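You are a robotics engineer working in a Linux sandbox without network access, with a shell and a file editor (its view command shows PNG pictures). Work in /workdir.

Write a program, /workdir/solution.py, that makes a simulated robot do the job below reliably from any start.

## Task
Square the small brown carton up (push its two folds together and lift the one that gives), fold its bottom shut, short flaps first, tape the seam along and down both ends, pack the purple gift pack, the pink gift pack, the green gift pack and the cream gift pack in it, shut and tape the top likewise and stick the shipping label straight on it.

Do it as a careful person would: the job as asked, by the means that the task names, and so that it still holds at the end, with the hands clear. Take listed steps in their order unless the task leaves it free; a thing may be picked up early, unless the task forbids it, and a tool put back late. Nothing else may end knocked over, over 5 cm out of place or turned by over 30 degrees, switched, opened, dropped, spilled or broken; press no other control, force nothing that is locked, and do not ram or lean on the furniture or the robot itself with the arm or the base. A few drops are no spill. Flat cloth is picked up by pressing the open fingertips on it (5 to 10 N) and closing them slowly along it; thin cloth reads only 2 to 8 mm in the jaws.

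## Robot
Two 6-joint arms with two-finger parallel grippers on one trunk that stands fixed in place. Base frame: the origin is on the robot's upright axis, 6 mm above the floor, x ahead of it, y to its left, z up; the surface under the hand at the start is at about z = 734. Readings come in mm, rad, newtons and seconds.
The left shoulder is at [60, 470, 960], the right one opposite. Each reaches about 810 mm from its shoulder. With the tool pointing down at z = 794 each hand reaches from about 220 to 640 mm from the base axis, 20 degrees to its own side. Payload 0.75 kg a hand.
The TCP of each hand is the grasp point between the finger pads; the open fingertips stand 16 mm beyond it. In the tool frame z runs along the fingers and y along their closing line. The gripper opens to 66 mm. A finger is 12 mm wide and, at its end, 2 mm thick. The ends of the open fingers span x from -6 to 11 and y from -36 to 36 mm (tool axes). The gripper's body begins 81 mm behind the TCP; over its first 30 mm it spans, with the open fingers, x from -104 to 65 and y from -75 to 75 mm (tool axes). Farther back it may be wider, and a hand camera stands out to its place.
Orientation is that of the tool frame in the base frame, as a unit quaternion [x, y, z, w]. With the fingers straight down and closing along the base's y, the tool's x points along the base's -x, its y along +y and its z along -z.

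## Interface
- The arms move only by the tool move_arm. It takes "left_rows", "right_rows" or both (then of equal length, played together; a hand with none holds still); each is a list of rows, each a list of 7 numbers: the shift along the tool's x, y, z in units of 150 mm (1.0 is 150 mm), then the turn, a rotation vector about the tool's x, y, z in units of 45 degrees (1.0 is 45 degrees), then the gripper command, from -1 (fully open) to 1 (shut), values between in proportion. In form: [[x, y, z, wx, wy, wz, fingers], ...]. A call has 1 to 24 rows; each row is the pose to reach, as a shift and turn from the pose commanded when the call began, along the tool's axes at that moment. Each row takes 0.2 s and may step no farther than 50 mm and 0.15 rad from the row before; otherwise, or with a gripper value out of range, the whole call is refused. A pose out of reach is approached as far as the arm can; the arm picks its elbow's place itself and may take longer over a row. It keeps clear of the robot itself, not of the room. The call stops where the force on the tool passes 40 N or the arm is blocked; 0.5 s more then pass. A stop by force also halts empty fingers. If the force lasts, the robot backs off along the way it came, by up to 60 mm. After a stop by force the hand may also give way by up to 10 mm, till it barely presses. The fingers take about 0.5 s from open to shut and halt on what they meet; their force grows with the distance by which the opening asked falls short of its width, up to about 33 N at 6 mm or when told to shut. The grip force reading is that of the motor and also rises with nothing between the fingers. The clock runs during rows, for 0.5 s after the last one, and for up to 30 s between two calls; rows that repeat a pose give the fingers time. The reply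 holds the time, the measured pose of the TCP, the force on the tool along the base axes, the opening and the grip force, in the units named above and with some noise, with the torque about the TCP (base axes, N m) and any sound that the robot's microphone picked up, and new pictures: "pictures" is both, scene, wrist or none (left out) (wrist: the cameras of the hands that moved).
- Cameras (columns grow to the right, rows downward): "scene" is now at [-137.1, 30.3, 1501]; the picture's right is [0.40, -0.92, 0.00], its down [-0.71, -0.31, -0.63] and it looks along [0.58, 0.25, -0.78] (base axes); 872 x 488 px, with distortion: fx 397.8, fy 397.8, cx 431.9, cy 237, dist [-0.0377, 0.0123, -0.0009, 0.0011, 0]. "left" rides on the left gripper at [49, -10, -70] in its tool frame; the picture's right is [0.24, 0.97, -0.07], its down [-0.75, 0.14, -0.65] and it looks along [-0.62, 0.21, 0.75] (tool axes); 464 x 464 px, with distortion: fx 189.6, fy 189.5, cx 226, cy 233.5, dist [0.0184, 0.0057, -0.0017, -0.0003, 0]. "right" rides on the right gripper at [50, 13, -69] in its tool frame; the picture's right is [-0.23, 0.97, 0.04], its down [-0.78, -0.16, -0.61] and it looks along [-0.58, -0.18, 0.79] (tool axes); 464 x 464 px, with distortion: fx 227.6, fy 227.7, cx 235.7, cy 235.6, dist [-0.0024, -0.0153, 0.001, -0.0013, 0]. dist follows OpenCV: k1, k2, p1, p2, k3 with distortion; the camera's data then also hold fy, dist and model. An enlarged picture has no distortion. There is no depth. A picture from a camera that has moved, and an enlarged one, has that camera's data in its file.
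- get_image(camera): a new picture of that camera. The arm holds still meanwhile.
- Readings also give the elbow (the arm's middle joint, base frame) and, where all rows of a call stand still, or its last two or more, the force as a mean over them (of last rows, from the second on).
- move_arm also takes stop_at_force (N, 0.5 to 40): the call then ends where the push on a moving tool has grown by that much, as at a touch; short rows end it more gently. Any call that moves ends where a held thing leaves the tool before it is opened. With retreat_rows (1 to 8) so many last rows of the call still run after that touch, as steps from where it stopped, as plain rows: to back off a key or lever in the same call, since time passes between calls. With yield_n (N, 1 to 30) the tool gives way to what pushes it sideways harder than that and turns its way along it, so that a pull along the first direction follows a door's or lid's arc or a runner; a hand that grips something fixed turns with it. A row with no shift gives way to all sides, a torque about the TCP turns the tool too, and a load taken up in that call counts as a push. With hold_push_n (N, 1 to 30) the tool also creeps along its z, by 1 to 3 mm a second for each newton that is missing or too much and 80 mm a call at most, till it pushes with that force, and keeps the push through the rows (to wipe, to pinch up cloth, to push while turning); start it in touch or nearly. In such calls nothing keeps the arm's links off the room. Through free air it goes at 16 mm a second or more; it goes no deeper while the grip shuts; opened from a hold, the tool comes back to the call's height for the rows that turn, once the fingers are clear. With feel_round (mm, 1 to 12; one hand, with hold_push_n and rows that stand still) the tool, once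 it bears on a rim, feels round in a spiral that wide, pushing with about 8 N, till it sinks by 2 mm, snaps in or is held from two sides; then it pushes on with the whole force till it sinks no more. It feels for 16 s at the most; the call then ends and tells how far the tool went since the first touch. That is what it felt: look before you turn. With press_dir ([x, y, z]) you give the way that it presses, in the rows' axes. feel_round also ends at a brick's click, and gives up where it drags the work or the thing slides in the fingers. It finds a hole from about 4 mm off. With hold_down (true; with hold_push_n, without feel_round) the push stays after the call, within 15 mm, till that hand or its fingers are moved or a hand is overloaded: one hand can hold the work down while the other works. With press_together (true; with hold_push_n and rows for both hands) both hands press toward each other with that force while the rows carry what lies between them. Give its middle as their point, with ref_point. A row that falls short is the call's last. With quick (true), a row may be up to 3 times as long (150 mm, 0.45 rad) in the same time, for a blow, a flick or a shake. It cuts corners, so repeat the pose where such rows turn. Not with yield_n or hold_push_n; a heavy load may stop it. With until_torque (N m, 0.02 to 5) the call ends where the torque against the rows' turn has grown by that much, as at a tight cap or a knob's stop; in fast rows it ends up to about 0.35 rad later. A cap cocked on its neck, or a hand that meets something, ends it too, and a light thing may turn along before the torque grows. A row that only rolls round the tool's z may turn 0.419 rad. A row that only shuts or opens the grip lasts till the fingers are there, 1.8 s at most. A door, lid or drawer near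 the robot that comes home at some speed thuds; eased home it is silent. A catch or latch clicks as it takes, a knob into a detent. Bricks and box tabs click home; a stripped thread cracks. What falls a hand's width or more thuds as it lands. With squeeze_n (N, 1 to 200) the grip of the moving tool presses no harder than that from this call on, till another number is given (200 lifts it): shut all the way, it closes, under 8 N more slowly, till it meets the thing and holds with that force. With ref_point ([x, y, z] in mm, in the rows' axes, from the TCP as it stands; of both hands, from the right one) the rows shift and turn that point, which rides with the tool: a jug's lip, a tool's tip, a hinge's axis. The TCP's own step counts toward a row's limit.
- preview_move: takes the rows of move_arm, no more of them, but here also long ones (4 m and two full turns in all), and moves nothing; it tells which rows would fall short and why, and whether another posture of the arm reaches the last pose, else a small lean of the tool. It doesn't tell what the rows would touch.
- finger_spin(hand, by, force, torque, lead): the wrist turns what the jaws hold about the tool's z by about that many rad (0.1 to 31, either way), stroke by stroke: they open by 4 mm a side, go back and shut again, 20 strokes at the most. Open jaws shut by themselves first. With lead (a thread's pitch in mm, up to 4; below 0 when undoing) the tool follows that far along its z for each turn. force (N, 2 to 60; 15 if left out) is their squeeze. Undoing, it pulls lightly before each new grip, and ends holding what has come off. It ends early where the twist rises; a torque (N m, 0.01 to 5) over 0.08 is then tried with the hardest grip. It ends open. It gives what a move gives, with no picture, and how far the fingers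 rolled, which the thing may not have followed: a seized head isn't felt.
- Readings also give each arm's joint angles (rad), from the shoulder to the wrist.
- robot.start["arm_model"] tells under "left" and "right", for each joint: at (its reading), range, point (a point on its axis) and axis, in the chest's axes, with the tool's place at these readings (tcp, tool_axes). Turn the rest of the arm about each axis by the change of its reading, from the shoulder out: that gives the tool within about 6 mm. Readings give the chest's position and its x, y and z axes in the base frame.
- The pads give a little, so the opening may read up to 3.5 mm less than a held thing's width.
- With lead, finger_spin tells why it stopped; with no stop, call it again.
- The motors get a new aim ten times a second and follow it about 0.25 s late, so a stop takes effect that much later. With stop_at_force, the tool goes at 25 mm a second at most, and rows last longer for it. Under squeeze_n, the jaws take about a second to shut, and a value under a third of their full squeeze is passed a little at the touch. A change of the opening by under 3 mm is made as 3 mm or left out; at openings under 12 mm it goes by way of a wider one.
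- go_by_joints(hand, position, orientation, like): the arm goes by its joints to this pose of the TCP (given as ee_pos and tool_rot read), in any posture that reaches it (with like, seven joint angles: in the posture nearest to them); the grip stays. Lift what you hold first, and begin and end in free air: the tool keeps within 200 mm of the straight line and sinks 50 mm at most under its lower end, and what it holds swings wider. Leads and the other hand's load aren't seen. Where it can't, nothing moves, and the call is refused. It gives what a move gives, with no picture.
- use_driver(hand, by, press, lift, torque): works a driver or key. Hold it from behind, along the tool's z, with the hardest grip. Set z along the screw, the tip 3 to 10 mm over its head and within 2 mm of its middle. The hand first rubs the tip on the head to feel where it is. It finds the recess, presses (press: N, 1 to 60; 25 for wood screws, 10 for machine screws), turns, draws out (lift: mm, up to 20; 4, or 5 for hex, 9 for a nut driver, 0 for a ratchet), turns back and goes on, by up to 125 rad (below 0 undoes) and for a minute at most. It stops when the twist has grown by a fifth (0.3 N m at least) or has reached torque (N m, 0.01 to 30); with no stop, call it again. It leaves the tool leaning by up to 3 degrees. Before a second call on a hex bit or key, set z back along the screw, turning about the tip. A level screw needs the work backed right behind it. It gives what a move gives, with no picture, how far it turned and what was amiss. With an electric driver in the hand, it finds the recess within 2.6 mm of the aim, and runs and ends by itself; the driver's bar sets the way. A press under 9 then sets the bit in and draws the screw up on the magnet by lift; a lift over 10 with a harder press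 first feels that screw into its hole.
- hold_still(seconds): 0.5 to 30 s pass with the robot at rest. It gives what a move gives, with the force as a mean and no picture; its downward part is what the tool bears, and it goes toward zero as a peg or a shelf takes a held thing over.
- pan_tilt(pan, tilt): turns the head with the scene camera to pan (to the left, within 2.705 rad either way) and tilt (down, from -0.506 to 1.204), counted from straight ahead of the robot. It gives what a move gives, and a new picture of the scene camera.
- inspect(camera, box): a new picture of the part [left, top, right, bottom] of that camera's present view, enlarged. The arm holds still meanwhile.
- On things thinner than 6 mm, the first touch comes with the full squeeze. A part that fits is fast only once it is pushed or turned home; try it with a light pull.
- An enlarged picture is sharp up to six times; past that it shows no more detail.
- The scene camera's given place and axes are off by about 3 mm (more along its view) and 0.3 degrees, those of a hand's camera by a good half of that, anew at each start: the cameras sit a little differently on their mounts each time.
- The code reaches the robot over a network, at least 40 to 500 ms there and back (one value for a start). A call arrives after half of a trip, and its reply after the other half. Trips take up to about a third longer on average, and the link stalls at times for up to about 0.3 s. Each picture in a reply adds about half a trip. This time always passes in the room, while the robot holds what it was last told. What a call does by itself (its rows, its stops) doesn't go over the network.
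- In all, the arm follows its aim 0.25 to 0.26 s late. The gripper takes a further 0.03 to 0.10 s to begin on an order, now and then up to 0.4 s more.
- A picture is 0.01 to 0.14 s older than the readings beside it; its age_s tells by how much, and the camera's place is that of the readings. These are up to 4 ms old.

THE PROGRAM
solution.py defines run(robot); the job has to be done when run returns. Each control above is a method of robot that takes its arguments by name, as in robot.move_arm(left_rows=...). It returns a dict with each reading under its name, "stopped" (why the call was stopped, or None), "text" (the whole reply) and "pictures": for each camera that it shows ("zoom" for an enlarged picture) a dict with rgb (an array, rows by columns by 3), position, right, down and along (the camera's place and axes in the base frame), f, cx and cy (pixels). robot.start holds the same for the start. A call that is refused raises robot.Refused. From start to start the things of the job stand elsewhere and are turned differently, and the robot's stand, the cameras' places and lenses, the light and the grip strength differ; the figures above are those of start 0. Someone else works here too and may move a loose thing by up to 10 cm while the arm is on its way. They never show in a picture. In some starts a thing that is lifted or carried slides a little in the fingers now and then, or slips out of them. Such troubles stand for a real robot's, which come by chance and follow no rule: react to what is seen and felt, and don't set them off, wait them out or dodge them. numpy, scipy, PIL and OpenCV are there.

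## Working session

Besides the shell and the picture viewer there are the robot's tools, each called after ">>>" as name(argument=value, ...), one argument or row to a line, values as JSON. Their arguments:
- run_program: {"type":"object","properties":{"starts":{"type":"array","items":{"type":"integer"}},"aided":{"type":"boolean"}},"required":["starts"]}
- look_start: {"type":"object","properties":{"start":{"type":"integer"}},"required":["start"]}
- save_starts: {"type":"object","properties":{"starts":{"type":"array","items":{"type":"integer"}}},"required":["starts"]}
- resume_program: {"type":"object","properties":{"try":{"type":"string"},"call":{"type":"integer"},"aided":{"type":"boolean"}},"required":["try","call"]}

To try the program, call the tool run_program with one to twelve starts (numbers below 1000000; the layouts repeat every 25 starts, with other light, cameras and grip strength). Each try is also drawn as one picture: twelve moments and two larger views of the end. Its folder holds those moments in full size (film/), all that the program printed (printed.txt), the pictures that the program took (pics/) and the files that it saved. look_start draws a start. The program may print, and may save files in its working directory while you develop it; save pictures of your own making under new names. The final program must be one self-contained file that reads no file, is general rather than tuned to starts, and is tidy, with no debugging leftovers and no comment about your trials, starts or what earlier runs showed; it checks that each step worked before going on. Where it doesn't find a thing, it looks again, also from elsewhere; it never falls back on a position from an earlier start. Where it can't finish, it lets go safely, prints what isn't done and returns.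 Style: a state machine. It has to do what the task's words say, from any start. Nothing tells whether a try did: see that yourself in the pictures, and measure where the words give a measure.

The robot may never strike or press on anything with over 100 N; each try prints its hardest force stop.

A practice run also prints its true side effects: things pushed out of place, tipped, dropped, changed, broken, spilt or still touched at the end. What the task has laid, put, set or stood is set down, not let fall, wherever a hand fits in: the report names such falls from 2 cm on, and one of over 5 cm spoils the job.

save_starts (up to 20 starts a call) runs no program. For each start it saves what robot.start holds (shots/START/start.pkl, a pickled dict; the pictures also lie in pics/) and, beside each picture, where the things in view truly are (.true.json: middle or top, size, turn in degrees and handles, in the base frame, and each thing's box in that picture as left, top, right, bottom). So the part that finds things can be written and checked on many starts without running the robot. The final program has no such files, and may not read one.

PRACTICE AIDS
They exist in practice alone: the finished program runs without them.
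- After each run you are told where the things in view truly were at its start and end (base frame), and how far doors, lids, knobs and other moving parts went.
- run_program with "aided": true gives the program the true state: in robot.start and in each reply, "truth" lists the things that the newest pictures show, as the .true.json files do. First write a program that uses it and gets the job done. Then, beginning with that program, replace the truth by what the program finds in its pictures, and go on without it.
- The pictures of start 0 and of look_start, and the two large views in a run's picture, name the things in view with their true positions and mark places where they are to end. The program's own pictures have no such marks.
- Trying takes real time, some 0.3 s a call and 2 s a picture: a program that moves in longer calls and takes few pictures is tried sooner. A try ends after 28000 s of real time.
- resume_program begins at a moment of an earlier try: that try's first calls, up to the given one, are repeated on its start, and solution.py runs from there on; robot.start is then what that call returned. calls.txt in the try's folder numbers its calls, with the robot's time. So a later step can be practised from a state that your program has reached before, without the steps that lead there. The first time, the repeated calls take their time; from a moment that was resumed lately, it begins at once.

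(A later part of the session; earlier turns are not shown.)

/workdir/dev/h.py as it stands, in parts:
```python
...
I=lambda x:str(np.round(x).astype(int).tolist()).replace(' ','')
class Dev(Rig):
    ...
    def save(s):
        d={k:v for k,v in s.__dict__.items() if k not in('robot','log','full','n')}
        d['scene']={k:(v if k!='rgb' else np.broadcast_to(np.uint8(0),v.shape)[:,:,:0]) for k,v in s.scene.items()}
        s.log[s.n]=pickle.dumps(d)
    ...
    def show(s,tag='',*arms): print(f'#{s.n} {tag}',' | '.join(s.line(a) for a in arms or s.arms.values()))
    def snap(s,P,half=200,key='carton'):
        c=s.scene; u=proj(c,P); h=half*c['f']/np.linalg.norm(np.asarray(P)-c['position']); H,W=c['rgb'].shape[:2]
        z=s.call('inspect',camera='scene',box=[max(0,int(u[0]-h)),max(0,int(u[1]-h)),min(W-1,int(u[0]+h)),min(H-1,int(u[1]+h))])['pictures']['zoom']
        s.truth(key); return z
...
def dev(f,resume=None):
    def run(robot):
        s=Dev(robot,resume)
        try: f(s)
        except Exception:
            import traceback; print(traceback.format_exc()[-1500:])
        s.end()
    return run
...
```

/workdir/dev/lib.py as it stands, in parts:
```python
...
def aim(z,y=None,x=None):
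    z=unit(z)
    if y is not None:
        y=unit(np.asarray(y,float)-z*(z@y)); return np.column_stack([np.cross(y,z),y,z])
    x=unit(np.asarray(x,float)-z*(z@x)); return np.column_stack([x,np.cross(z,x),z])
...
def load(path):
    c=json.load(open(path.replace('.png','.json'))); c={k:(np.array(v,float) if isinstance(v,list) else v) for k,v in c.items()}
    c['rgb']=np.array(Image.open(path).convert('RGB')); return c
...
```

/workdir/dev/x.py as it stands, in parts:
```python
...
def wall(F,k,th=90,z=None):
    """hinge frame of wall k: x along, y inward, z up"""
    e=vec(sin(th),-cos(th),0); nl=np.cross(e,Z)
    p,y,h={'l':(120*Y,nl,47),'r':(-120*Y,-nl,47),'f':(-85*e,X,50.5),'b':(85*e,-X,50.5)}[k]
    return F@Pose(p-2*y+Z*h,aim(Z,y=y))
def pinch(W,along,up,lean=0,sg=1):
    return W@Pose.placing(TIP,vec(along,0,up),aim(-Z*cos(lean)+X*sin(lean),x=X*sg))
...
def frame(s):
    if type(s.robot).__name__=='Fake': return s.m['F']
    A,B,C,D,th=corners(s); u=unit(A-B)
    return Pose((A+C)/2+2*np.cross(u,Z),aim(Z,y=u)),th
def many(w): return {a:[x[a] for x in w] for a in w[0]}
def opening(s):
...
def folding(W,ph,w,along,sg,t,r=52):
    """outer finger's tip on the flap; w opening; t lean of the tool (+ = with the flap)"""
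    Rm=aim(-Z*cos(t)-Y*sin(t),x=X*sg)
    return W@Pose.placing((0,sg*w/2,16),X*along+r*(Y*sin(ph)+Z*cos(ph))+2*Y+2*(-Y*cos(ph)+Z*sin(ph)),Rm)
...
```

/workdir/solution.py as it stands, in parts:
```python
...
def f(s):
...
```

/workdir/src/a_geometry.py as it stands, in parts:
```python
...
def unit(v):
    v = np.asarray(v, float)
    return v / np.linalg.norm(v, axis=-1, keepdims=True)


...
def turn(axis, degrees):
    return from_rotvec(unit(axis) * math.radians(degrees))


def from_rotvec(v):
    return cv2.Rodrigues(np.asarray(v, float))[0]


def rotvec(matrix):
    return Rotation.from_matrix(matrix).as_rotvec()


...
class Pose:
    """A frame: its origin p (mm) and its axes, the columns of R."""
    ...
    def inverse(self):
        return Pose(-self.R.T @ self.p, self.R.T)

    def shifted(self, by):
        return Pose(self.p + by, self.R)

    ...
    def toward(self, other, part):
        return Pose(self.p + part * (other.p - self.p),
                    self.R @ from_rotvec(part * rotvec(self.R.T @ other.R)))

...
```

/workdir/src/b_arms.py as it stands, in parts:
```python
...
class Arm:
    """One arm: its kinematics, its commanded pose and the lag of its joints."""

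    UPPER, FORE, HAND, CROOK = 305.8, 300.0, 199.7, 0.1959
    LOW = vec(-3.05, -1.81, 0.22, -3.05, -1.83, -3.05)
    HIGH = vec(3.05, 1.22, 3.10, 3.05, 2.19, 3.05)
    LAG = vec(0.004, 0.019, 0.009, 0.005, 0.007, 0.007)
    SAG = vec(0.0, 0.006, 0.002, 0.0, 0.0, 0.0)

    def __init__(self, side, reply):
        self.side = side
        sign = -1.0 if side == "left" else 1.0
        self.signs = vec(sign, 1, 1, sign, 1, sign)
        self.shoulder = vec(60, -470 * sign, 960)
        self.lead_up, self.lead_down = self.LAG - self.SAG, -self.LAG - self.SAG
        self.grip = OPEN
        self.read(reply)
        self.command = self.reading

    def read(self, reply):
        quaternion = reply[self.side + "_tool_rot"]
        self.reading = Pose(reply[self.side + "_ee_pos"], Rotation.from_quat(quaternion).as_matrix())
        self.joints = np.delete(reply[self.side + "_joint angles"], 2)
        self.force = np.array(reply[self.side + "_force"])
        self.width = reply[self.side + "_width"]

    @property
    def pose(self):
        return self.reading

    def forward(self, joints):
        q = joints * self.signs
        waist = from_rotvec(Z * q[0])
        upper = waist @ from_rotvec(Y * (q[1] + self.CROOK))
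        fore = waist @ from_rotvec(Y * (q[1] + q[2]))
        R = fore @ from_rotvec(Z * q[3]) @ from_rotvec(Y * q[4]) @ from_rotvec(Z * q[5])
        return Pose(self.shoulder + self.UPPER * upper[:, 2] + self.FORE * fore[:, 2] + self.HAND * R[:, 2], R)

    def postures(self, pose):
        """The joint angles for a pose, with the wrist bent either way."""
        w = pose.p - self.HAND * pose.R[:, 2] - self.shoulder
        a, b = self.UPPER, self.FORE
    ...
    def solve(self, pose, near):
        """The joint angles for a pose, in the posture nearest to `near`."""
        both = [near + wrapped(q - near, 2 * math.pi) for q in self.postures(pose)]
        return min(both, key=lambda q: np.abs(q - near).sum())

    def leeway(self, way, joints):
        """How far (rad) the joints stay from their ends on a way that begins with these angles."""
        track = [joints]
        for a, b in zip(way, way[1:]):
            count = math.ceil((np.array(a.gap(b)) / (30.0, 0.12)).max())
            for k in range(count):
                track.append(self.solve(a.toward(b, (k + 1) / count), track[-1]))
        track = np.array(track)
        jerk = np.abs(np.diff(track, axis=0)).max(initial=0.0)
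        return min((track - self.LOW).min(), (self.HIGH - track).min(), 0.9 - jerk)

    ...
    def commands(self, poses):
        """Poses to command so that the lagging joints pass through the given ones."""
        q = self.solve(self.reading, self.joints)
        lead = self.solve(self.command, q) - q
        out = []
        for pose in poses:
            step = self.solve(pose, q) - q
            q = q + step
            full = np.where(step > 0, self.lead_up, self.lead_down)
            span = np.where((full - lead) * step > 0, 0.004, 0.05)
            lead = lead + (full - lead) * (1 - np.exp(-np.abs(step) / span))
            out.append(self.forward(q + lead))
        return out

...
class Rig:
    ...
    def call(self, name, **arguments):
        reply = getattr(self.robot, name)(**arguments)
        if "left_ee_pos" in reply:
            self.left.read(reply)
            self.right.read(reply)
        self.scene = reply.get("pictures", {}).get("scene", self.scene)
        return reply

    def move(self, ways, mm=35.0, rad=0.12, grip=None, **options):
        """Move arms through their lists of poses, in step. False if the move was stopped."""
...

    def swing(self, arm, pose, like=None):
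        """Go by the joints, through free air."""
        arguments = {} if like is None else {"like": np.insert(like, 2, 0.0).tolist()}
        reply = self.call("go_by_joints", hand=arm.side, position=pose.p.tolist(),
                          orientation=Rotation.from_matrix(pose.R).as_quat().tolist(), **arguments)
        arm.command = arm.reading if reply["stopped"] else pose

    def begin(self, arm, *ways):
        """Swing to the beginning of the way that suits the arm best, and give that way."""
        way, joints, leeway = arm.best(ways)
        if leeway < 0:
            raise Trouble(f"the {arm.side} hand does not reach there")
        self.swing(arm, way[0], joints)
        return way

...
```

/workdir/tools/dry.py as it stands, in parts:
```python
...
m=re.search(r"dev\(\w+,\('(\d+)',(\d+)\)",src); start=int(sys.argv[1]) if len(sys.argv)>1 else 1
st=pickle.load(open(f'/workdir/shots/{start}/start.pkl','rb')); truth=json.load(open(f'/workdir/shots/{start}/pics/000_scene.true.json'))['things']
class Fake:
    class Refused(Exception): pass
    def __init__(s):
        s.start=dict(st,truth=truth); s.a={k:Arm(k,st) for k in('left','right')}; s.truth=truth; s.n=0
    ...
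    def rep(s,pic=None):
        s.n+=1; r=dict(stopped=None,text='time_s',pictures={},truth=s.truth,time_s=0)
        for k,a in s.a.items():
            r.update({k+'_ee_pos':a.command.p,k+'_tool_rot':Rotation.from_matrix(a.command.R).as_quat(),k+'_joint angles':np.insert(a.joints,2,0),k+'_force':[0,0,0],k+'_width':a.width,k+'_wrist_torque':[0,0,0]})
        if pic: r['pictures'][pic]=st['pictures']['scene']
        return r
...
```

View /workdir/v/a.png

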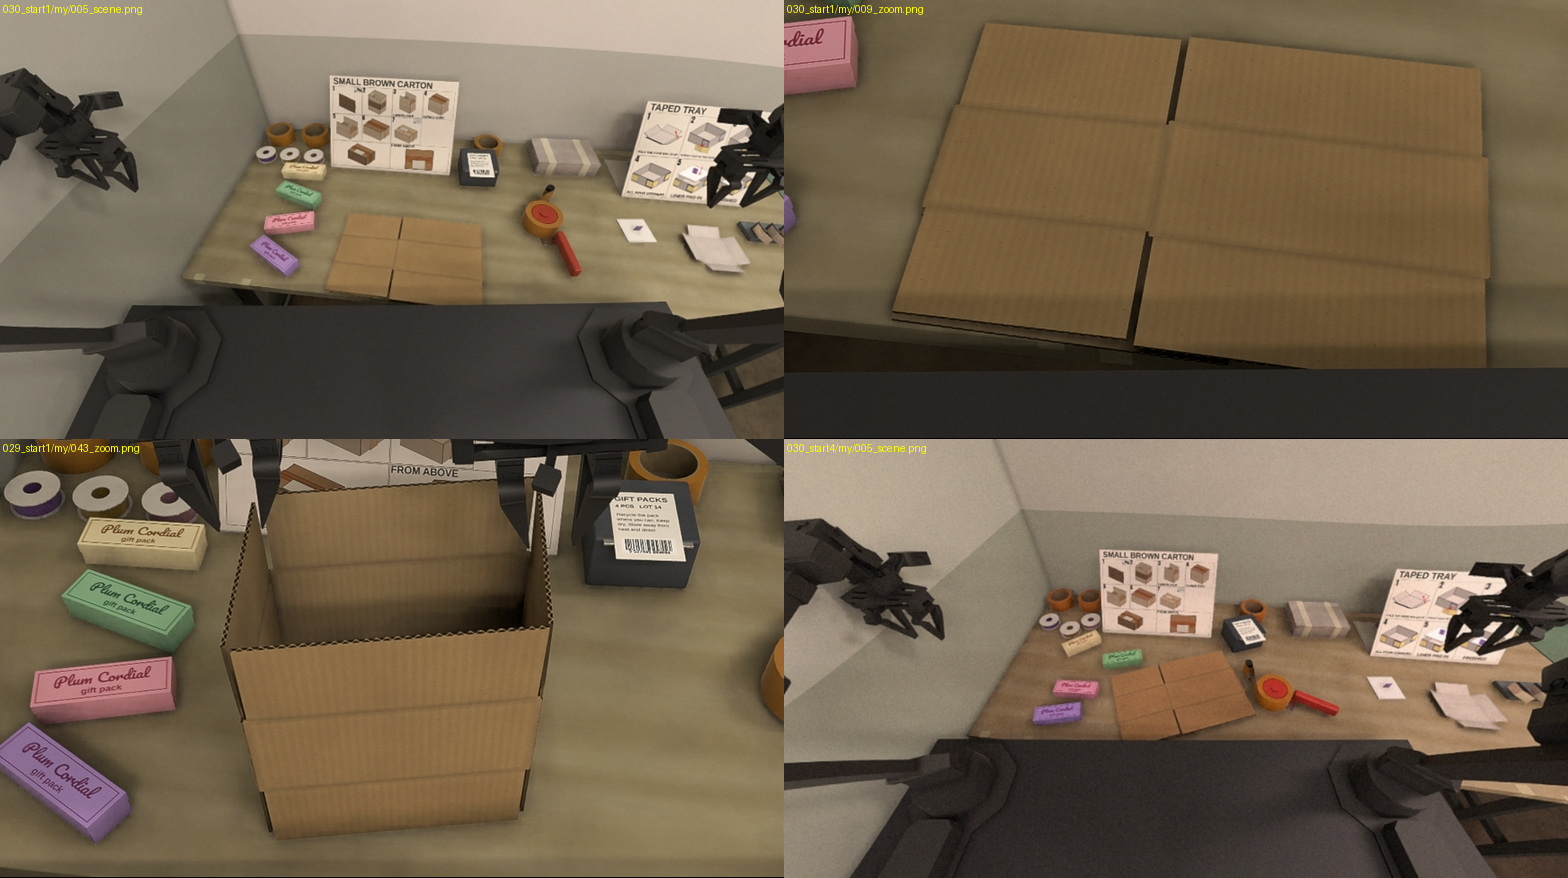

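```bash
cd /workdir; cat > src/c_vision.py <<'E'

# ---------------------------------------------------------------- seeing

def block(pose, size):
    """A cuboid, as the 3 x 4 matrix that maps the cube from -1 to 1 onto it."""
    return np.column_stack([pose.R * np.asarray(size) / 2, pose.p])


def level(x, y, z, yaw=0.0):
    return Pose((x, y, z), turn(Z, yaw))


class View:
    """A picture and the camera that took it."""

    OPPONENT = np.array([[0.33, 0.34, 0.33], [1.5, -1.5, 0.0], [0.5, 0.5, -1.0]], np.float32)

    def __init__(self, picture, screens=()):
        axes = np.column_stack([picture["right"], picture["down"], picture["along"]])
        self.frame = Pose(picture["position"], axes)
        self.focal = vec(picture["f"], picture.get("fy", picture["f"]))
        self.centre = vec(picture["cx"], picture["cy"])
        self.dist = np.array(picture.get("dist", np.zeros(5)), float)
        self.tones = np.log(picture["rgb"].astype(np.float32) + 12) @ self.OPPONENT.T
        self.size = vec(*self.tones.shape[1::-1])
        self.screens = list(screens)

    def pixels(self, points):
        seen = self.frame.inverse() @ points
        x, y = (np.clip(seen[..., k] / np.maximum(seen[..., 2], 1.0), -1.6, 1.6) for k in (0, 1))
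        k1, k2, p1, p2, k3 = self.dist
        r = x * x + y * y
        gain = 1 + r * (k1 + r * (k2 + r * k3))
        bent = [x * gain + 2 * p1 * x * y + p2 * (r + 2 * x * x), y * gain + 2 * p2 * x * y + p1 * (r + 2 * y * y)]
        return np.stack(bent, -1) * self.focal + self.centre

    def holds(self, pixels):
        return np.all((pixels > 4) & (pixels < self.size - 5), axis=-1)

    def scale(self, points):
        """Pixels to a millimetre at these points."""
        return self.focal[0] / np.maximum((points - self.frame.p) @ self.frame.R[:, 2], 1.0)

    def at(self, pixels, image=None):
        image = self.tones if image is None else image
        flat = pixels.reshape(-1, 2).astype(np.float32)
        padded = np.resize(flat, (len(flat) // 1024 + 1, 1024, 2))
        values = cv2.remap(image, padded, None, cv2.INTER_LINEAR, borderMode=cv2.BORDER_REPLICATE)
        return values.reshape(-1, 3)[:len(flat)].reshape(*pixels.shape[:-1], 3)

    def sees(self, points, blocks=()):
        """Which points lie in the picture with nothing in front of them."""
        free = self.holds(self.pixels(points))
        for solid in [*blocks, *self.screens]:
            back = np.linalg.inv(solid[:, :3]).T
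            bound = 1 - 0.4 / np.linalg.norm(solid[:, :3], axis=0)
            start, ray = (points - solid[:, 3]) @ back, (self.frame.p - points) @ back + 1e-9
            ends = np.stack([(-bound - start) / ray, (bound - start) / ray])
            free &= np.maximum(ends.min(0).max(-1), 0) > np.minimum(ends.max(0).min(-1), 1)
        return free

    def strips(self, segments, count):
        """Pixels along each segment, and the step of one millimetre across it."""
        ends = self.pixels(segments)
        run = ends[..., 1, :] - ends[..., 0, :] + 1e-6
        parts = (np.arange(count)[:, None] + 0.5) / count
        across = unit(run)[..., ::-1] * (1, -1) * self.scale(segments.mean(-2))[..., None]
        return ends[..., :1, :] + parts * run[..., None, :], across

    def contrast(self, segments, blurred, width):
        """From 0 to 1: how plainly the picture has an edge along each segment."""
        along, across = self.strips(segments, 3)
        side = width * across[..., None, :]
        step = np.linalg.norm((self.at(along + side, blurred) - self.at(along - side, blurred)).mean(-2), axis=-1)
        return step / (step + 0.12) * self.holds(along[..., 1, :])

    def edges(self, segments, reach):
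        """For each segment the edge within `reach` mm: its pixel, the way across it and its strength."""
        along, across = self.strips(segments, 16)
        offsets = np.linspace(-1, 1, 41) * (reach + 2 / np.linalg.norm(across, axis=-1, keepdims=True))
        profile = self.at(along[:, None] + offsets[:, :, None, None] * across[:, None, None]).mean(2)
        slope = np.linalg.norm(ndimage.gaussian_filter1d(profile, 2.0, axis=1, order=1, mode="nearest"), axis=-1)
        best = (slope * np.exp(-np.linspace(-1, 1, 41) ** 2)).argmax(1)
        rows = np.arange(len(best))
        for _ in range(4):
            near = np.clip(best[:, None] + (-1, 0, 1), 0, 40)
            best = near[rows, slope[rows[:, None], near].argmax(1)]
        step = 7 * slope[rows, best]
        return along.mean(1) + offsets[rows, best, None] * across, across, step ** 2 / (step ** 2 + 0.05 ** 2)


class Outline:
    """The pieces of some cuboids' edges that a view shows."""

    def __init__(self, view, blocks, piece=24.0):
        owners, ends = [], []
        for index, solid in enumerate(blocks):
            for axis, half in enumerate(np.linalg.norm(solid[:, :3], axis=0)):
                cuts = np.linspace(-1, 1, round(2 * half / piece) + 1)
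                for a, b in zip(cuts, cuts[1:]):
                    for corner in ((-1, -1), (-1, 1), (1, -1), (1, 1)):
                        owners.append(index)
                        ends.append([[*np.roll((end, *corner), axis), 1] for end in (a, b)])
        self.owners, self.ends = np.array(owners), np.array(ends)
        segments = self.of(blocks)
        seen = view.sees(segments.mean(1), blocks)
        sight = unit(segments.mean(1) - view.frame.p)
        seen &= np.abs((unit(segments[:, 1] - segments[:, 0]) * sight).sum(1)) < 0.95
        self.owners, self.ends = self.owners[seen], self.ends[seen]

    def of(self, blocks):
        return np.einsum("kij,kej->kei", np.array(blocks)[self.owners], self.ends)


def search(view, builds, shifts, step):
    """Score each list of cuboids at each shift by how well its edges lie on the picture's."""
    middle = builds[0][0][:, 3] + shifts.mean(0)
    blurred = cv2.GaussianBlur(view.tones, (0, 0), max(0.6, 0.35 * step * view.scale(middle)))
    scores = []
    for blocks in builds:
        segments = Outline(view, blocks, 40.0).of(blocks)
        scores.append(view.contrast(segments + shifts[:, None, None], blurred, 0.7 * step).sum(1) / (len(segments) + 4))
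    return np.array(scores)


def grid(reach_x, reach_y, step):
    xs, ys = (np.arange(-round(r / step), round(r / step) + 1) * step for r in (reach_x, reach_y))
    return np.array([(x, y, 0.0) for x in xs for y in ys])


def fit(views, build, guess, spread, reaches=(7.0, 4.0, 2.0, 1.2)):
    """Adjust the numbers that `build` turns into cuboids till their edges lie on those of the pictures.

    Gives the numbers and, for each cuboid, the share of its edges that were found."""
    numbers = guess = np.array(guess, float)
    for reach in reaches:
        blocks = build(numbers)
        outlines = [(view, Outline(view, blocks)) for view in views]
        found = [(view, line, *view.edges(line.of(blocks), reach)) for view, line in outlines if len(line.owners)]
        if not found:
            return numbers, np.zeros(len(blocks))
        weights = np.concatenate([f[4] for f in found])

        def misses(trial):
            built = build(trial)
            return np.concatenate([((view.pixels(line.of(built)).mean(1) - spot) * across).sum(1) / (across ** 2).sum(1)
                                   for view, line, spot, across, _ in found])

        def costs(trial):
            miss = misses(trial) / (0.35 * reach)
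            return np.r_[np.sign(miss) * np.sqrt(weights * np.log1p(miss ** 2)), (trial - guess) / spread]

        numbers = least_squares(costs, numbers, x_scale=spread, max_nfev=8).x
    owners = np.concatenate([f[1].owners for f in found])
    met = weights * (np.abs(misses(numbers)) < 1.0)
    return numbers, np.bincount(owners, met, len(blocks)) / (np.bincount(owners, minlength=len(blocks)) + 1)

E
cat > src/d_carton.py <<'E'

class Carton:
    """The carton's shape. Its frame lies amid the walls, y along the long ones, z toward the upper flaps."""

    LONG, SHORT, CARD, FLAP, SLOT = 240.0, 170.0, 3.5, 86.0, 6.0
    HINGE = {"left": 47.0, "right": 47.0, "front": 50.5, "back": 50.5}

    @staticmethod
    def hinge(frame, side, corner=90.0):
        """The frame of an upper flap's crease: x along it, y inward, z up."""
        across = vec(sin(corner), -cos(corner), 0)
        sign = 1 if side in ("right", "front") else -1
        if side in ("left", "right"):
            middle, inward = -sign * Y * Carton.LONG / 2, sign * np.cross(Z, across)
        else:
            middle, inward = -sign * across * Carton.SHORT / 2, sign * X
        axes = np.column_stack([np.cross(inward, Z), inward, Z])
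        return frame @ Pose(middle - inward * Carton.CARD / 2 + Z * Carton.HINGE[side], axes)

    @staticmethod
    def blocks(frame, corner=90.0, upper=(0, 0, 0, 0), lower=0.0):
        """Four walls, four upper flaps and four lower flaps, each in the order of HINGE."""
        walls, uppers, lowers = [], [], []
        for (side, height), fold in zip(Carton.HINGE.items(), upper):
            crease = Carton.hinge(frame, side, corner)
            width = Carton.SHORT if side in ("left", "right") else Carton.LONG
            size = (width - Carton.SLOT, Carton.CARD, Carton.FLAP)
            out = Pose(Z * Carton.FLAP / 2)
            walls.append(block(crease @ Pose(-Z * height), (width, Carton.CARD, 2 * height)))
            uppers.append(block(crease @ Pose(R=turn(X, -fold)) @ out, size))
            lowers.append(block(crease @ Pose(-2 * Z * height, turn(X, 180 + lower)) @ out, size))
        return walls + uppers + lowers

    @staticmethod
    def lying(x, y, table, yaw, corner):
        """The frame of the carton as it lies on its front wall, whose middle is at x, y."""
        middle = vec(sin(corner), -cos(corner), 0) * Carton.SHORT / 2 + X * Carton.CARD
        return level(x, y, table, yaw) @ Pose(R=aim(-X, y=Y)) @ Pose(middle)

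E
cat >> dev/h.py <<'E'
def draw(view,blocks,rgb,col=(0,255,0),sc=1):
    im=rgb if rgb.shape[1]!=view.size[0] else cv2.resize(rgb,None,fx=sc,fy=sc)
    o=Outline(view,blocks,12.)
    for a,b in (view.pixels(o.of(blocks))+.5)*sc-.5:
        b=(a+b)/2; cv2.line(im,tuple(int(v*16) for v in a),tuple(int(v*16) for v in b),col,1,cv2.LINE_AA,4)
    return im
def tile(ims,cols,path='/workdir/v/a.png',sc=1):
    h=max(i.shape[0] for i in ims); w=max(i.shape[1] for i in ims); o=np.zeros((h*((len(ims)-1)//cols+1),w*cols,3),np.uint8)
    for k,i in enumerate(ims): o[k//cols*h:k//cols*h+i.shape[0],k%cols*w:k%cols*w+i.shape[1]]=i
    Image.fromarray(cv2.resize(o,None,fx=sc,fy=sc,interpolation=cv2.INTER_AREA)).save(path)
E
cat > /tmp/t.py <<'E'
import sys,time; sys.path.insert(0,'/workdir/dev')
from h import *
flat=lambda n:Carton.blocks(Carton.lying(*n,2),2)
for n in range(12):
    c=load(f'shots/{n}/pics/000_scene.png'); v=View(c); T={t['name']:t for t in json.load(open(f'shots/{n}/pics/000_scene.true.json'))['things']}; t=T['small brown carton']
    tr=vec(*t['centre'][:2],t['foot_top_z'][0],t['yaw']+90); t0=time.time()
    yaws=np.arange(-30,46,2.5); sh=grid(100,130,7); sc=search(v,[flat((400,110,740,y)) for y in yaws],sh,7); i,j=np.unravel_index(sc.argmax(),sc.shape)
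    g=vec(*(sh[j]+(400,110,740)),yaws[i]); t1=time.time()
    x,q=fit([v],flat,g,vec(20,20,10,5)); print(n,g-tr,x-tr,'%.2f %.2f'%(sc.max(),q.mean()),'%.1f %.1f'%(t1-t0,time.time()-t1))
c=load('runs/030_start1/my/009_zoom.png'); v=View(c); x,q=fit([v],flat,vec(378,60,736,-9),vec(20,20,10,5)); print(x,q)
tile([draw(v,flat(x),c['rgb'],sc=1.6)],1)
E
python3 /tmp/t.py
```

```text
0 [ 2.  -5.   6.  -0.5] [ 1.6  1.2  0.1 -0.3] 0.50 0.23 2.3 0.2
1 [8.  8.  4.  1.5] [5.9 2.2 0.2 0.6] 0.48 0.25 2.3 0.2
2 [8.  0.  9.  0.5] [11.1  0.8  3.5  0.4] 0.51 0.34 2.3 0.2
3 [ 2.   1.  -1.  -0.5] [8.2 3.7 0.6 0.3] 0.47 0.25 2.3 0.2
4 [ 9. -4. -4. -1.] [1.2 0.3 0.8 0.1] 0.49 0.31 2.3 0.2
5 [14.   2.  -5.  -1.5] [ 2.8  1.7  4.9 -0.1] 0.47 0.28 2.3 0.2
6 [ 4.   1.  -7.  -0.5] [-5.5  4.6  3.2 -0.2] 0.54 0.27 2.4 0.2
7 [8. 3. 0. 1.] [ 3.7 -1.5  5.7 -0.1] 0.50 0.22 2.4 0.2
8 [-3.  1. 10.  1.] [-2.5 -0.6  6.7  0. ] 0.51 0.34 2.5 0.2
9 [ 13.  -5. -10.   1.] [ 16.7  -1.1 -14.7   1.2] 0.48 0.16 2.4 0.2
10 [-3. -6. -4.  0.] [-5.5 -2.3  7.   0.7] 0.47 0.25 2.5 0.2
11 [-1.  -4.  -5.  -1.5] [-1.9  1.1  2.9 -1.1] 0.55 0.36 2.4 0.2
[381.5  60.3 736.   -8.4] [0.4 0.  0.  0.3 0.7 0.  0.8 0.5 0.8 0.  0.6 0.7]
```

View /workdir/v/a.png

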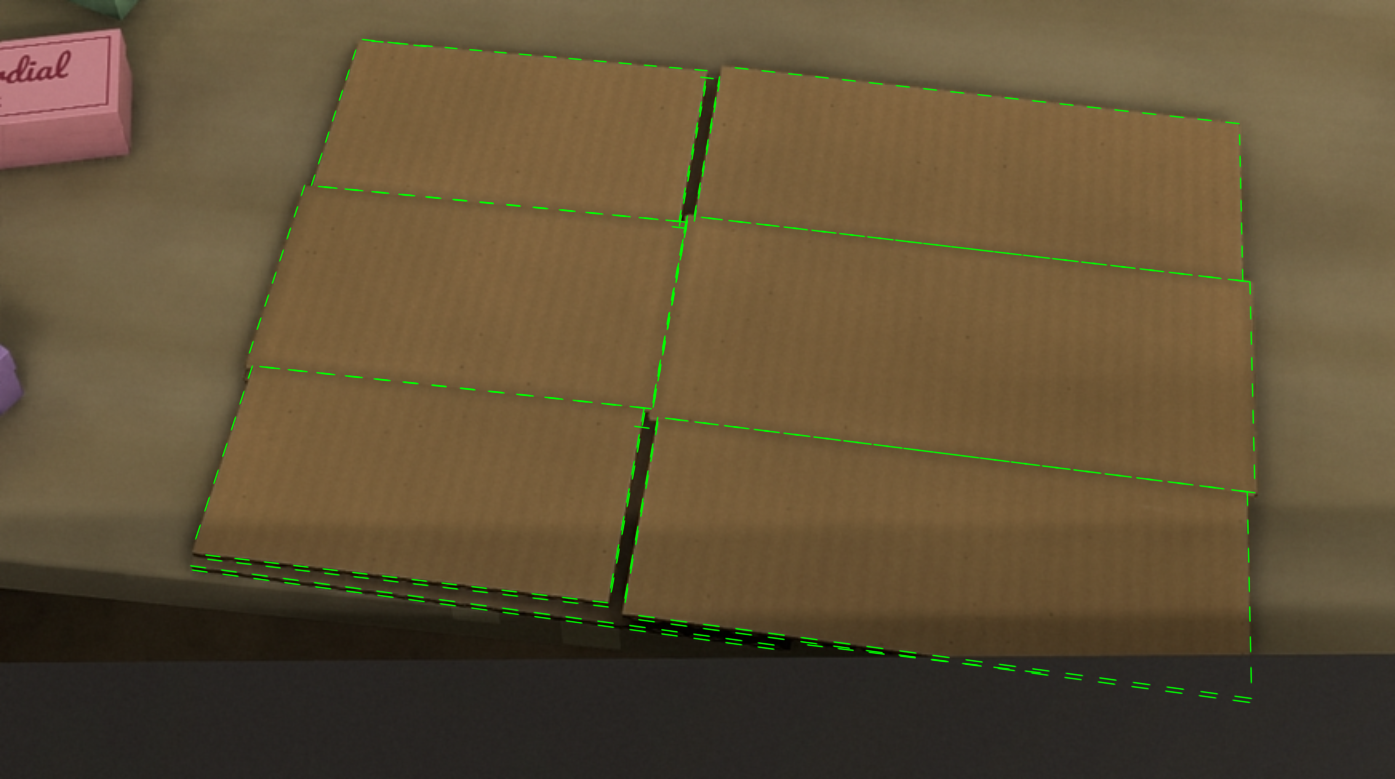

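```bash
cd /workdir; cat > tools/truepose.py <<'E'
import sys,glob,json,itertools; sys.path.insert(0,'/workdir/dev')
from h import *
def moved(T,bl): return [np.column_stack([T.R@b[:,:3],T@b[:,3]]) for b in bl]
def fingers(P,w): return [block(P@Pose((0,k*(w/2+h/2-2),z)),(x,h,l)) for k in(1,-1) for z,x,h,l in((3,22,16,28),(-22,36,36,24),(-55,60,56,44))]
out={}
for run in sys.argv[1:]:
    T=json.load(open(glob.glob(run+'/my/*scene.json')[0]))['truth']; t=T['small brown carton']
    W=Carton.blocks(Carton.lying(*t['centre'][:2],t['foot_top_z'][0],t['yaw']+90,2),2)+[block(level(*t['centre'],t['yaw']),np.maximum(t['size'],1)) for n,t in T.items() if 'gift pack' in n or n=='shipping label']
    for side in('right','left'):
        D=[]
        for f in sorted(glob.glob(f'{run}/my/*{side}.png')):
            c=load(f); a=c['arms'][side]; P=Pose(a['p'],a['R']); D.append((View(c,fingers(P,66)),P,np.array(a['q']),c))
        ims=[]
        for v,P,q,c in D:
            G=np.array(list(itertools.product(np.arange(-7.5,7.6,1.),repeat=3))); Rs=Rotation.from_rotvec(-np.radians(G)@P.R.T).as_matrix()
            seg=Outline(v,W,30.).of(W); S=np.einsum('nij,kej->nkei',Rs,seg-P.p)+P.p
            g=G[v.contrast(S,cv2.GaussianBlur(v.tones,(0,0),1.5),5).sum(1).argmax()]
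            B=lambda x:moved(P@(P@Pose(x[:3],from_rotvec(np.radians(x[3:])))).inverse(),W)
            x,sup=fit([v],B,np.r_[0,0,0,g],vec(6,6,6,3,3,3),(12,8,5,3,2))
            print(run[-6:],side[0],'n',len(seg),'sup %.1f'%sup.sum(),'dp',I(P.R@x[:3]),'tool',I(x[:3]),x[3:],'q',I(np.degrees(q)))
            ims.append(draw(v,B(x),c['rgb'])); out.setdefault((run,side),[]).append((q,P.p,P.R,x,sup.sum()))
        tile(ims,4,f'/workdir/v/{side}.png',.8)
pickle.dump(out,open('/tmp/tp.pkl','wb'))
E
python3 tools/truepose.py runs/030_start1 runs/030_start4
```

```text
start1 r n 64 sup 1.7 dp [6,-5,-2] tool [-6,-5,2] [ 2.4  0.2 -2.4] q [38,17,89,0,75,38]
start1 r n 81 sup 4.4 dp [6,-4,-2] tool [-1,-7,2] [ 0.2  2.2 -2.5] q [38,20,94,0,66,-11]
start1 r n 46 sup 1.9 dp [5,1,-3] tool [-3,4,2] [ 3.6 -3.2 -2.1] q [39,34,72,0,75,89]
start1 r n 176 sup 4.9 dp [-1,-1,-2] tool [2,1,2] [-0.1  2.6 -2.7] q [45,30,75,15,65,-50]
start1 r n 144 sup 3.4 dp [-1,-5,-4] tool [-6,-2,2] [-0.7 -2.2 -3. ] q [53,30,74,-1,47,143]
start1 r n 186 sup 6.4 dp [-6,6,-3] tool [-2,-8,4] [ 2.1  0.2 -3.3] q [45,28,103,123,29,45]
start1 r n 186 sup 5.3 dp [-8,4,-2] tool [-1,-8,4] [ 2.7 -0.4 -2.1] q [24,34,102,100,65,45]
start1 r n 106 sup 4.8 dp [-2,8,-4] tool [-2,-8,4] [ 2.2  0.4 -3.1] q [40,29,96,87,-8,98]
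start1 r n 106 sup 4.6 dp [0,-1,-3] tool [-2,1,3] [-2.1 -0.8 -3. ] q [27,30,74,-17,50,-146]
start1 r n 125 sup 3.4 dp [5,-4,-1] tool [-5,-4,2] [ 2.5 -0.7 -2.1] q [55,21,77,-8,79,56]
start1 r n 63 sup 1.9 dp [3,-8,-4] tool [-3,-8,4] [ 1.7 -0.5 -2.7] q [39,20,88,0,75,39]
start1 l n 148 sup 6.8 dp [0,-4,-2] tool [0,-4,2] [ 3.9  0.  -3.2] q [38,17,89,0,75,38]
start1 l n 135 sup 6.5 dp [-1,-7,-2] tool [-5,-5,2] [ 2.5 -2.5 -3.7] q [38,21,94,0,67,-11]
start1 l n 102 sup 4.2 dp [1,-1,-1] tool [0,-2,1] [ 2.2  3.1 -3.5] q [39,34,72,0,75,89]
start1 l n 86 sup 2.9 dp [-3,-6,4] tool [-7,-3,-2] [-0.3 -3.6 -3.4] q [45,29,75,15,65,-50]
start1 l n 175 sup 3.7 dp [-2,2,2] tool [-1,1,-3] [ 0.3  2.8 -4.1] q [53,30,74,-2,47,144]
start1 l n 120 sup 2.3 dp [11,9,-1] tool [-3,-13,-4] [ 3.5 -1.  -4.2] q [45,28,103,123,29,43]
start1 l n 157 sup 3.5 dp [13,4,1] tool [1,-13,-4] [ 4.1 -0.1 -3. ] q [24,34,103,101,66,44]
start1 l n 58 sup 3.7 dp [8,13,0] tool [0,-16,0] [ 2.8 -1.4 -4.2] q [40,29,95,89,-8,95]
start1 l n 122 sup 6.1 dp [-4,3,-3] tool [-5,-3,1] [-2.6  0.4 -4.4] q [27,30,74,-17,50,-145]
start1 l n 124 sup 4.0 dp [-2,-3,-2] tool [2,-3,2] [ 3.4  1.  -3. ] q [55,21,78,-8,78,56]
start1 l n 140 sup 6.9 dp [0,-4,-2] tool [0,-4,2] [ 3.9  0.1 -3.2] q [39,19,88,0,75,39]
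start4 r n 74 sup 2.2 dp [1,-4,2] tool [-1,-4,-2] [-1.4  4.   2.8] q [38,17,89,0,75,38]
start4 r n 92 sup 5.3 dp [2,-4,1] tool [2,-4,-1] [-3.8  0.7  3.6] q [38,21,94,0,66,-12]
start4 r n 62 sup 1.9 dp [2,-4,-1] tool [-4,-1,1] [3.  3.5 3.6] q [39,34,73,0,75,89]
start4 r n 153 sup 5.7 dp [3,-3,3] tool [2,-3,-4] [-3.  -2.   3.3] q [45,29,75,15,65,-50]
start4 r n 160 sup 4.6 dp [0,-10,-3] tool [-10,0,-1] [ 2.5 -0.   4.5] q [53,30,74,-2,47,144]
start4 r n 166 sup 5.3 dp [14,-7,10] tool [8,15,-5] [-1.2  2.9  4.3] q [45,28,103,123,28,44]
start4 r n 187 sup 3.3 dp [16,-5,10] tool [9,16,-7] [-2.3  4.1  2.1] q [24,34,102,100,66,45]
start4 r n 64 sup 2.4 dp [7,-6,-2] tool [0,8,4] [ 1.  -0.4  5.4] q [40,29,96,87,-8,98]
start4 r n 95 sup 4.6 dp [1,-7,-7] tool [-3,7,7] [ 1.2 -3.5  4.3] q [27,30,74,-17,50,-145]
start4 r n 93 sup 3.0 dp [-1,-11,-2] tool [2,-10,2] [-0.8  3.6  2.8] q [55,21,77,-8,79,56]
start4 r n 72 sup 2.4 dp [5,-7,8] tool [-4,-7,-8] [-2.6  5.4  3. ] q [39,19,88,0,75,39]
start4 l n 125 sup 5.7 dp [1,-1,-3] tool [-1,-1,3] [ 2.1  0.7 -2.1] q [38,17,89,0,75,38]
start4 l n 109 sup 6.5 dp [1,-3,-3] tool [-3,-1,3] [ 1.9 -1.1 -2.4] q [38,21,93,0,67,-11]
start4 l n 81 sup 4.8 dp [-1,1,-3] tool [0,2,3] [ 1.1  1.9 -2.1] q [39,34,73,0,75,89]
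start4 l n 136 sup 4.6 dp [0,-4,1] tool [-4,0,1] [ 0.2 -1.9 -2.3] q [45,30,75,15,64,-50]
start4 l n 172 sup 4.5 dp [-1,0,-2] tool [-1,1,2] [-0.4  1.4 -2.6] q [53,30,74,-2,47,144]
start4 l n 120 sup 4.0 dp [7,3,-2] tool [-2,-7,0] [ 1.4  0.4 -3.1] q [45,28,103,123,29,44]
start4 l n 123 sup 4.9 dp [8,2,2] tool [2,-8,-2] [ 2.1  0.7 -1.9] q [24,33,102,100,65,45]
start4 l n 60 sup 4.0 dp [3,7,-5] tool [-4,-8,2] [ 1.  -0.2 -3.2] q [40,29,96,87,-8,98]
start4 l n 89 sup 5.4 dp [-2,2,-2] tool [-3,-2,0] [-1.8  0.2 -3.2] q [27,30,74,-17,50,-145]
start4 l n 160 sup 6.6 dp [0,-1,-3] tool [0,-1,3] [ 1.6  1.3 -1.9] q [55,21,77,-8,78,56]
start4 l n 122 sup 6.1 dp [1,-1,-3] tool [-1,-1,3] [ 2.   0.7 -2.1] q [39,20,88,-1,75,39]
```

```bash
cd /workdir; cat > /tmp/t.py <<'E'
import sys; sys.path.insert(0,'/workdir/dev')
from h import *
st=pickle.load(open('shots/1/start.pkl','rb'))
for (run,side),D in pickle.load(open('/tmp/tp.pkl','rb')).items():
    a=Arm(side,st); D=[d for d in D if d[4]>3.35]
    def res(o):
        r=[]
        for q,p,R,x,s in D:
            E=a.forward(q).inverse()@a.forward(q+np.radians(o[:6]))
            r.append(np.r_[R@(x[:3]-E.p),x[3:]-np.degrees(rotvec(E.R))])
        return np.array(r)
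    o=least_squares(lambda o:np.r_[(res(o)/(1.5,1.5,1.5,.3,.3,.3)).ravel(),o/4],np.zeros(6),loss='soft_l1').x
    print(run,side,o); 
    for r,d in zip(res(o),D): print('  ',I(r[:3]),r[3:],'%.0f'%d[4],end='')
    print()
E
python3 /tmp/t.py
```

```text
runs/030_start1 right [ 0.3  0.7 -0.7 -2.   1.6 -1.4]
   [5,1,0] [-1.3  0.3 -0. ] 4   [0,3,3] [ 0.   0.2 -0.1] 5   [-1,-2,1] [-0.6 -0.2 -0. ] 3   [0,-1,-2] [ 0.  -0.2 -0. ] 6   [0,1,2] [-0.  -0.3  0.1] 5   [1,-1,-1] [0.4 0.4 0.5] 5   [0,2,0] [-0.  -0.3 -0.1] 5   [3,0,0] [ 0.1  0.  -0.1] 3
runs/030_start1 left [-0.8 -0.7  1.2  2.9 -2.5  1.5]
   [0,1,-2] [ 0.5 -0.2 -0. ] 7   [-1,-3,-1] [ 0.3 -0.1 -0.1] 7   [1,4,-1] [ 0.2  0.3 -0.3] 4   [-4,3,-1] [0.6 0.2 0.2] 4   [0,-4,1] [-0.2  0.   0.5] 3   [4,-5,3] [-0.4 -0.7  0.6] 4   [-5,5,-4] [-0.   0.1 -0.3] 6   [-1,1,-1] [ 0.3 -0.3 -0.1] 4   [0,0,-2] [ 0.5 -0.2 -0.1] 7
runs/030_start4 right [-1.6  0.3 -0.5  3.9  1.8  0.4]
   [4,-2,0] [ 0.  -0.1  0.1] 5   [3,0,1] [ 0.  -0.2 -0.2] 6   [-3,-3,0] [-0.1  0.   0.1] 5   [-3,-1,1] [0.4 0.  0.1] 5   [2,2,-3] [ 0.4 -0.6 -0. ] 5
runs/030_start4 left [-0.5  0.   0.2  1.9 -0.8  1.1]
   [1,2,-2] [ 0.3  0.  -0. ] 6   [1,0,-2] [ 0.3 -0.2 -0.1] 7   [-1,4,-2] [ 0.5  0.1 -0. ] 5   [-1,-2,0] [-0.3 -0.3  0.1] 5   [-2,2,-2] [0.2 0.3 0.2] 4   [-1,-2,0] [-0.2  0.5 -0.1] 4   [-1,-2,1] [-0.2  0.1  0.3] 5   [0,0,-2] [-0.3  0.2  0. ] 4   [-3,3,0] [-0.5  0.6 -0.5] 5   [1,2,0] [ 0.2 -0.  -0. ] 7   [1,2,-2] [ 0.2 -0.1 -0.1] 6
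```

```bash
cd /workdir
python3 - <<'E'
p='src/b_arms.py'; s=open(p).read()
s=s.replace('''    """One arm: its kinematics, its commanded pose and the lag of its joints."""''','''    """One arm: its kinematics, the zero errors and the lag of its joints, and its commanded pose."""''')
s=s.replace('''        self.grip = OPEN
        self.read(reply)''','''        self.zero = np.zeros(6)
        self.grip = OPEN
        self.read(reply)''')
s=s.replace('''        self.joints = np.delete(reply[self.side + "_joint angles"], 2)
''','''        self.motors = self.solve(self.reading, np.delete(reply[self.side + "_joint angles"], 2))
''')
s=s.replace('''    @property
    def pose(self):
        return self.reading
''','''    @property
    def joints(self):
        return self.motors + self.zero

    @property
    def pose(self):
        return self.forward(self.joints)
''')
s=s.replace("        track = np.array(track)\n","        track = np.array(track) - self.zero\n")
s=s.replace('''        q = self.solve(self.reading, self.joints)
        lead = self.solve(self.command, q) - q
''','''        q = self.joints
        lead = self.solve(self.command, self.motors) - self.motors
''')
s=s.replace("out.append(self.forward(q + lead))","out.append(self.forward(q - self.zero + lead))")
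s=s.replace('''    def swing(self, arm, pose, like=None):
        """Go by the joints, through free air."""
        arguments = {} if like is None else {"like": np.insert(like, 2, 0.0).tolist()}
        reply = self.call("go_by_joints", hand=arm.side, position=pose.p.tolist(),
                          orientation=Rotation.from_matrix(pose.R).as_quat().tolist(), **arguments)
''','''    def swing(self, arm, joints):
        """Go by the joints, through free air."""
        pose = arm.forward(joints - arm.zero)
        reply = self.call("go_by_joints", hand=arm.side, position=pose.p.tolist(),
                          orientation=Rotation.from_matrix(pose.R).as_quat().tolist(),
                          like=np.insert(joints - arm.zero, 2, 0.0).tolist())
''')
s=s.replace("self.swing(arm, way[0], joints)","self.swing(arm, joints)")
open(p,'w').write(s)
p='tools/dry.py'; s=open(p).read()
s=s.replace("a.joints","a.motors"); open(p,'w').write(s)
E
cat >> dev/x.py <<'E'
def cal1(s):
    s.right.zero=np.radians([.3,.7,-.7,-2,1.6,-1.4]); s.left.zero=np.radians([-.8,-.7,1.2,2.9,-2.5,1.5])
def square2(s,M,up=55,al=10):
    L,R=s.left,s.right
    F0,th=frame(s); F=Pose(M)
    def two(F,t,h): return {L:pinch(wall(F,'l',t),-al,up+h),R:pinch(wall(F,'r',t),al,up+h,sg=-1)}
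    s.move({R:R.pose.shifted(Z*120)})
    for a in (L,R): s.begin(a,[two(F0,th,60)[a],two(F,130,0)[a]])
    s.snap(M); F0,th=frame(s); s.move(two(F0,th,50),grip=-.1); s.move(two(F0,th,0),mm=15); s.move(two(F0,th,0),grip=SHUT); s.fingers(R,SHUT); s.show()
    s.move(many([two(F0,th,12),two(F0.toward(F,.5),60,12),two(F,95,12),two(F,132,12)]),mm=15); s.snap(M)
    s.move(many([two(F,110,12),two(F,92,12),two(F,92,-2)]),mm=10); s.m['F']=F,92; s.show(); s.snap(M)
def pad(s,a,W,along,sg,r=57):
    P=lambda ph,w,t=0:folding(W,ph,max(w,4),along,sg,t,r)
    for w in (14,28,44): s.move({a:P(0,w)},grip=1-w/33)
    s.snap(W.p)
    for p in (20,45,75): s.move({a:[P(q,44,-q/6) for q in (p-15,p)]},mm=8); s.show('',a); s.snap(W.p)
E
cat > solution.py <<'E'
import sys; sys.path.insert(0,'/workdir/dev')
from x import *
def f(s):
    L,R=s.left,s.right; cal1(s)
    opening(s); M=vec(380,10,872); square2(s,M); F=Pose(M)
    pad(s,R,wall(F,'r',91),10,-1)
    pad(s,L,wall(F,'l',91),-10,1)
run=dev(f)
E
python3 tools/dry.py
```

```text
dry ok
```

>>> run_program(
  starts=[1],
  aided=true,
)

```text
start 1: the program ran to its end; ended at 90 s after 58 calls; force stops 2, the hardest at 48 N; side effects: order carton back bottom is still touched; order carton right bottom is still touched; order carton front bottom is still touched; picture: runs/031_start1/film.png
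truly, at the start (base frame, mm): small brown carton middle [378.0, 60.0, 737.0], turned -99.0 degrees; purple gift pack middle [364.0, 347.0, 752.0], turned -127.0 degrees; small brown carton inside top [334.0, 67.0, 824.0], turned -99.0 degrees; pink gift pack middle [479.0, 327.0, 752.0], turned -82.0 degrees; green gift pack middle [597.0, 325.0, 752.0], turned -115.0 degrees; cream gift pack middle [710.0, 328.0, 752.0], turned -96.0 degrees; shipping label middle [672.0, -265.0, 811.0], turned -93.0 degrees; small brown carton back wall middle [352.0, -108.0, 747.0], turned to 178.0 degrees (shut 90.0, open 0.0); small brown carton back bottom flap middle [260.0, -94.0, 747.0], turned to 0.0 degrees (shut 90.0, open 0.0); small brown carton back top flap middle [445.0, -122.0, 747.0], turned to 0.0 degrees (shut 90.0, open 0.0); small brown carton left wall middle [383.0, 95.0, 744.0], turned to 2.0 degrees (shut 90.0, open 0.0); small brown carton front bottom flap middle [285.0, 74.0, 737.0], turned to 0.0 degrees (shut 90.0, open 0.0); small brown carton front top flap middle [471.0, 46.0, 737.0], turned to 0.0 degrees (shut 90.0, open 0.0); small brown carton left bottom flap middle [294.0, 108.0, 744.0], turned to 0.0 degrees (shut 90.0, open 0.0); small brown carton left top flap middle [472.0, 81.0, 744.0], turned to 0.0 degrees (shut 90.0, open 0.0); red tape gun middle [443.0, -438.0, 765.0], turned 4.0 degrees
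truly, at the end (base frame, mm): small brown carton middle [352.0, 51.0, 872.0], turned -63.0 degrees; purple gift pack middle [364.0, 347.0, 752.0], turned -127.0 degrees; pink gift pack middle [479.0, 327.0, 752.0], turned -82.0 degrees; green gift pack middle [597.0, 325.0, 752.0], turned -115.0 degrees; cream gift pack middle [710.0, 328.0, 752.0], turned -96.0 degrees; shipping label middle [672.0, -265.0, 811.0], turned -93.0 degrees; small brown carton back bottom flap middle [448.0, -91.0, 964.0], turned to 3.0 degrees (shut 90.0, open 0.0); small brown carton front bottom flap middle [363.0, 57.0, 965.0], turned to 0.7 degrees (shut 90.0, open 0.0); small brown carton right bottom flap middle [458.0, -125.0, 961.0], turned to -2.5 degrees (shut 90.0, open 0.0); small brown carton left bottom flap middle [353.0, 91.0, 960.0], turned to -0.4 degrees (shut 90.0, open 0.0); small brown carton back wall middle [439.0, -95.0, 871.0], turned to 178.0 degrees (shut 90.0, open 0.0); small brown carton right wall middle [449.0, -130.0, 872.0], turned to 2.0 degrees (shut 90.0, open 0.0); small brown carton left wall middle [342.0, 85.0, 871.0], turned to 2.0 degrees (shut 90.0, open 0.0); small brown carton right top flap middle [438.0, -135.0, 783.0], turned to -1.2 degrees (shut 90.0, open 0.0); small brown carton back top flap middle [427.0, -101.0, 778.0], turned to 1.5 degrees (shut 90.0, open 0.0); small brown carton left top flap middle [332.0, 80.0, 782.0], turned to 0.0 degrees (shut 90.0, open 0.0)
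truly, parts that move: small brown carton back wall turns from 90 (shut) to 0 (open) degrees: 178 at the start, 178 to 178 on the way, 178 at the end; small brown carton back bottom flap turns from 90 (shut) to 0 (open) degrees: 0 at the start, -0.2 to 6.6 on the way, 3 at the end; small brown carton back top flap turns from 90 (shut) to 0 (open) degrees: 0 at the start, 0 to 3.1 on the way, 1.5 at the end; small brown carton left wall turns from 90 (shut) to 0 (open) degrees: 2 at the start, 2 to 2 on the way, 2 at the end; small brown carton front bottom flap turns from 90 (shut) to 0 (open) degrees: 0 at the start, -2.4 to 2.1 on the way, 0.7 at the end; small brown carton front top flap turns from 90 (shut) to 0 (open) degrees: 0 at the start, 0 to 0.1 on the way, 0.1 at the end; small brown carton left bottom flap turns from 90 (shut) to 0 (open) degrees: 0 at the start, -1.6 to 2.7 on the way, -0.4 at the end; small brown carton left top flap turns from 90 (shut) to 0 (open) degrees: 0 at the start, 0 to 0 on the way, 0 at the end
```

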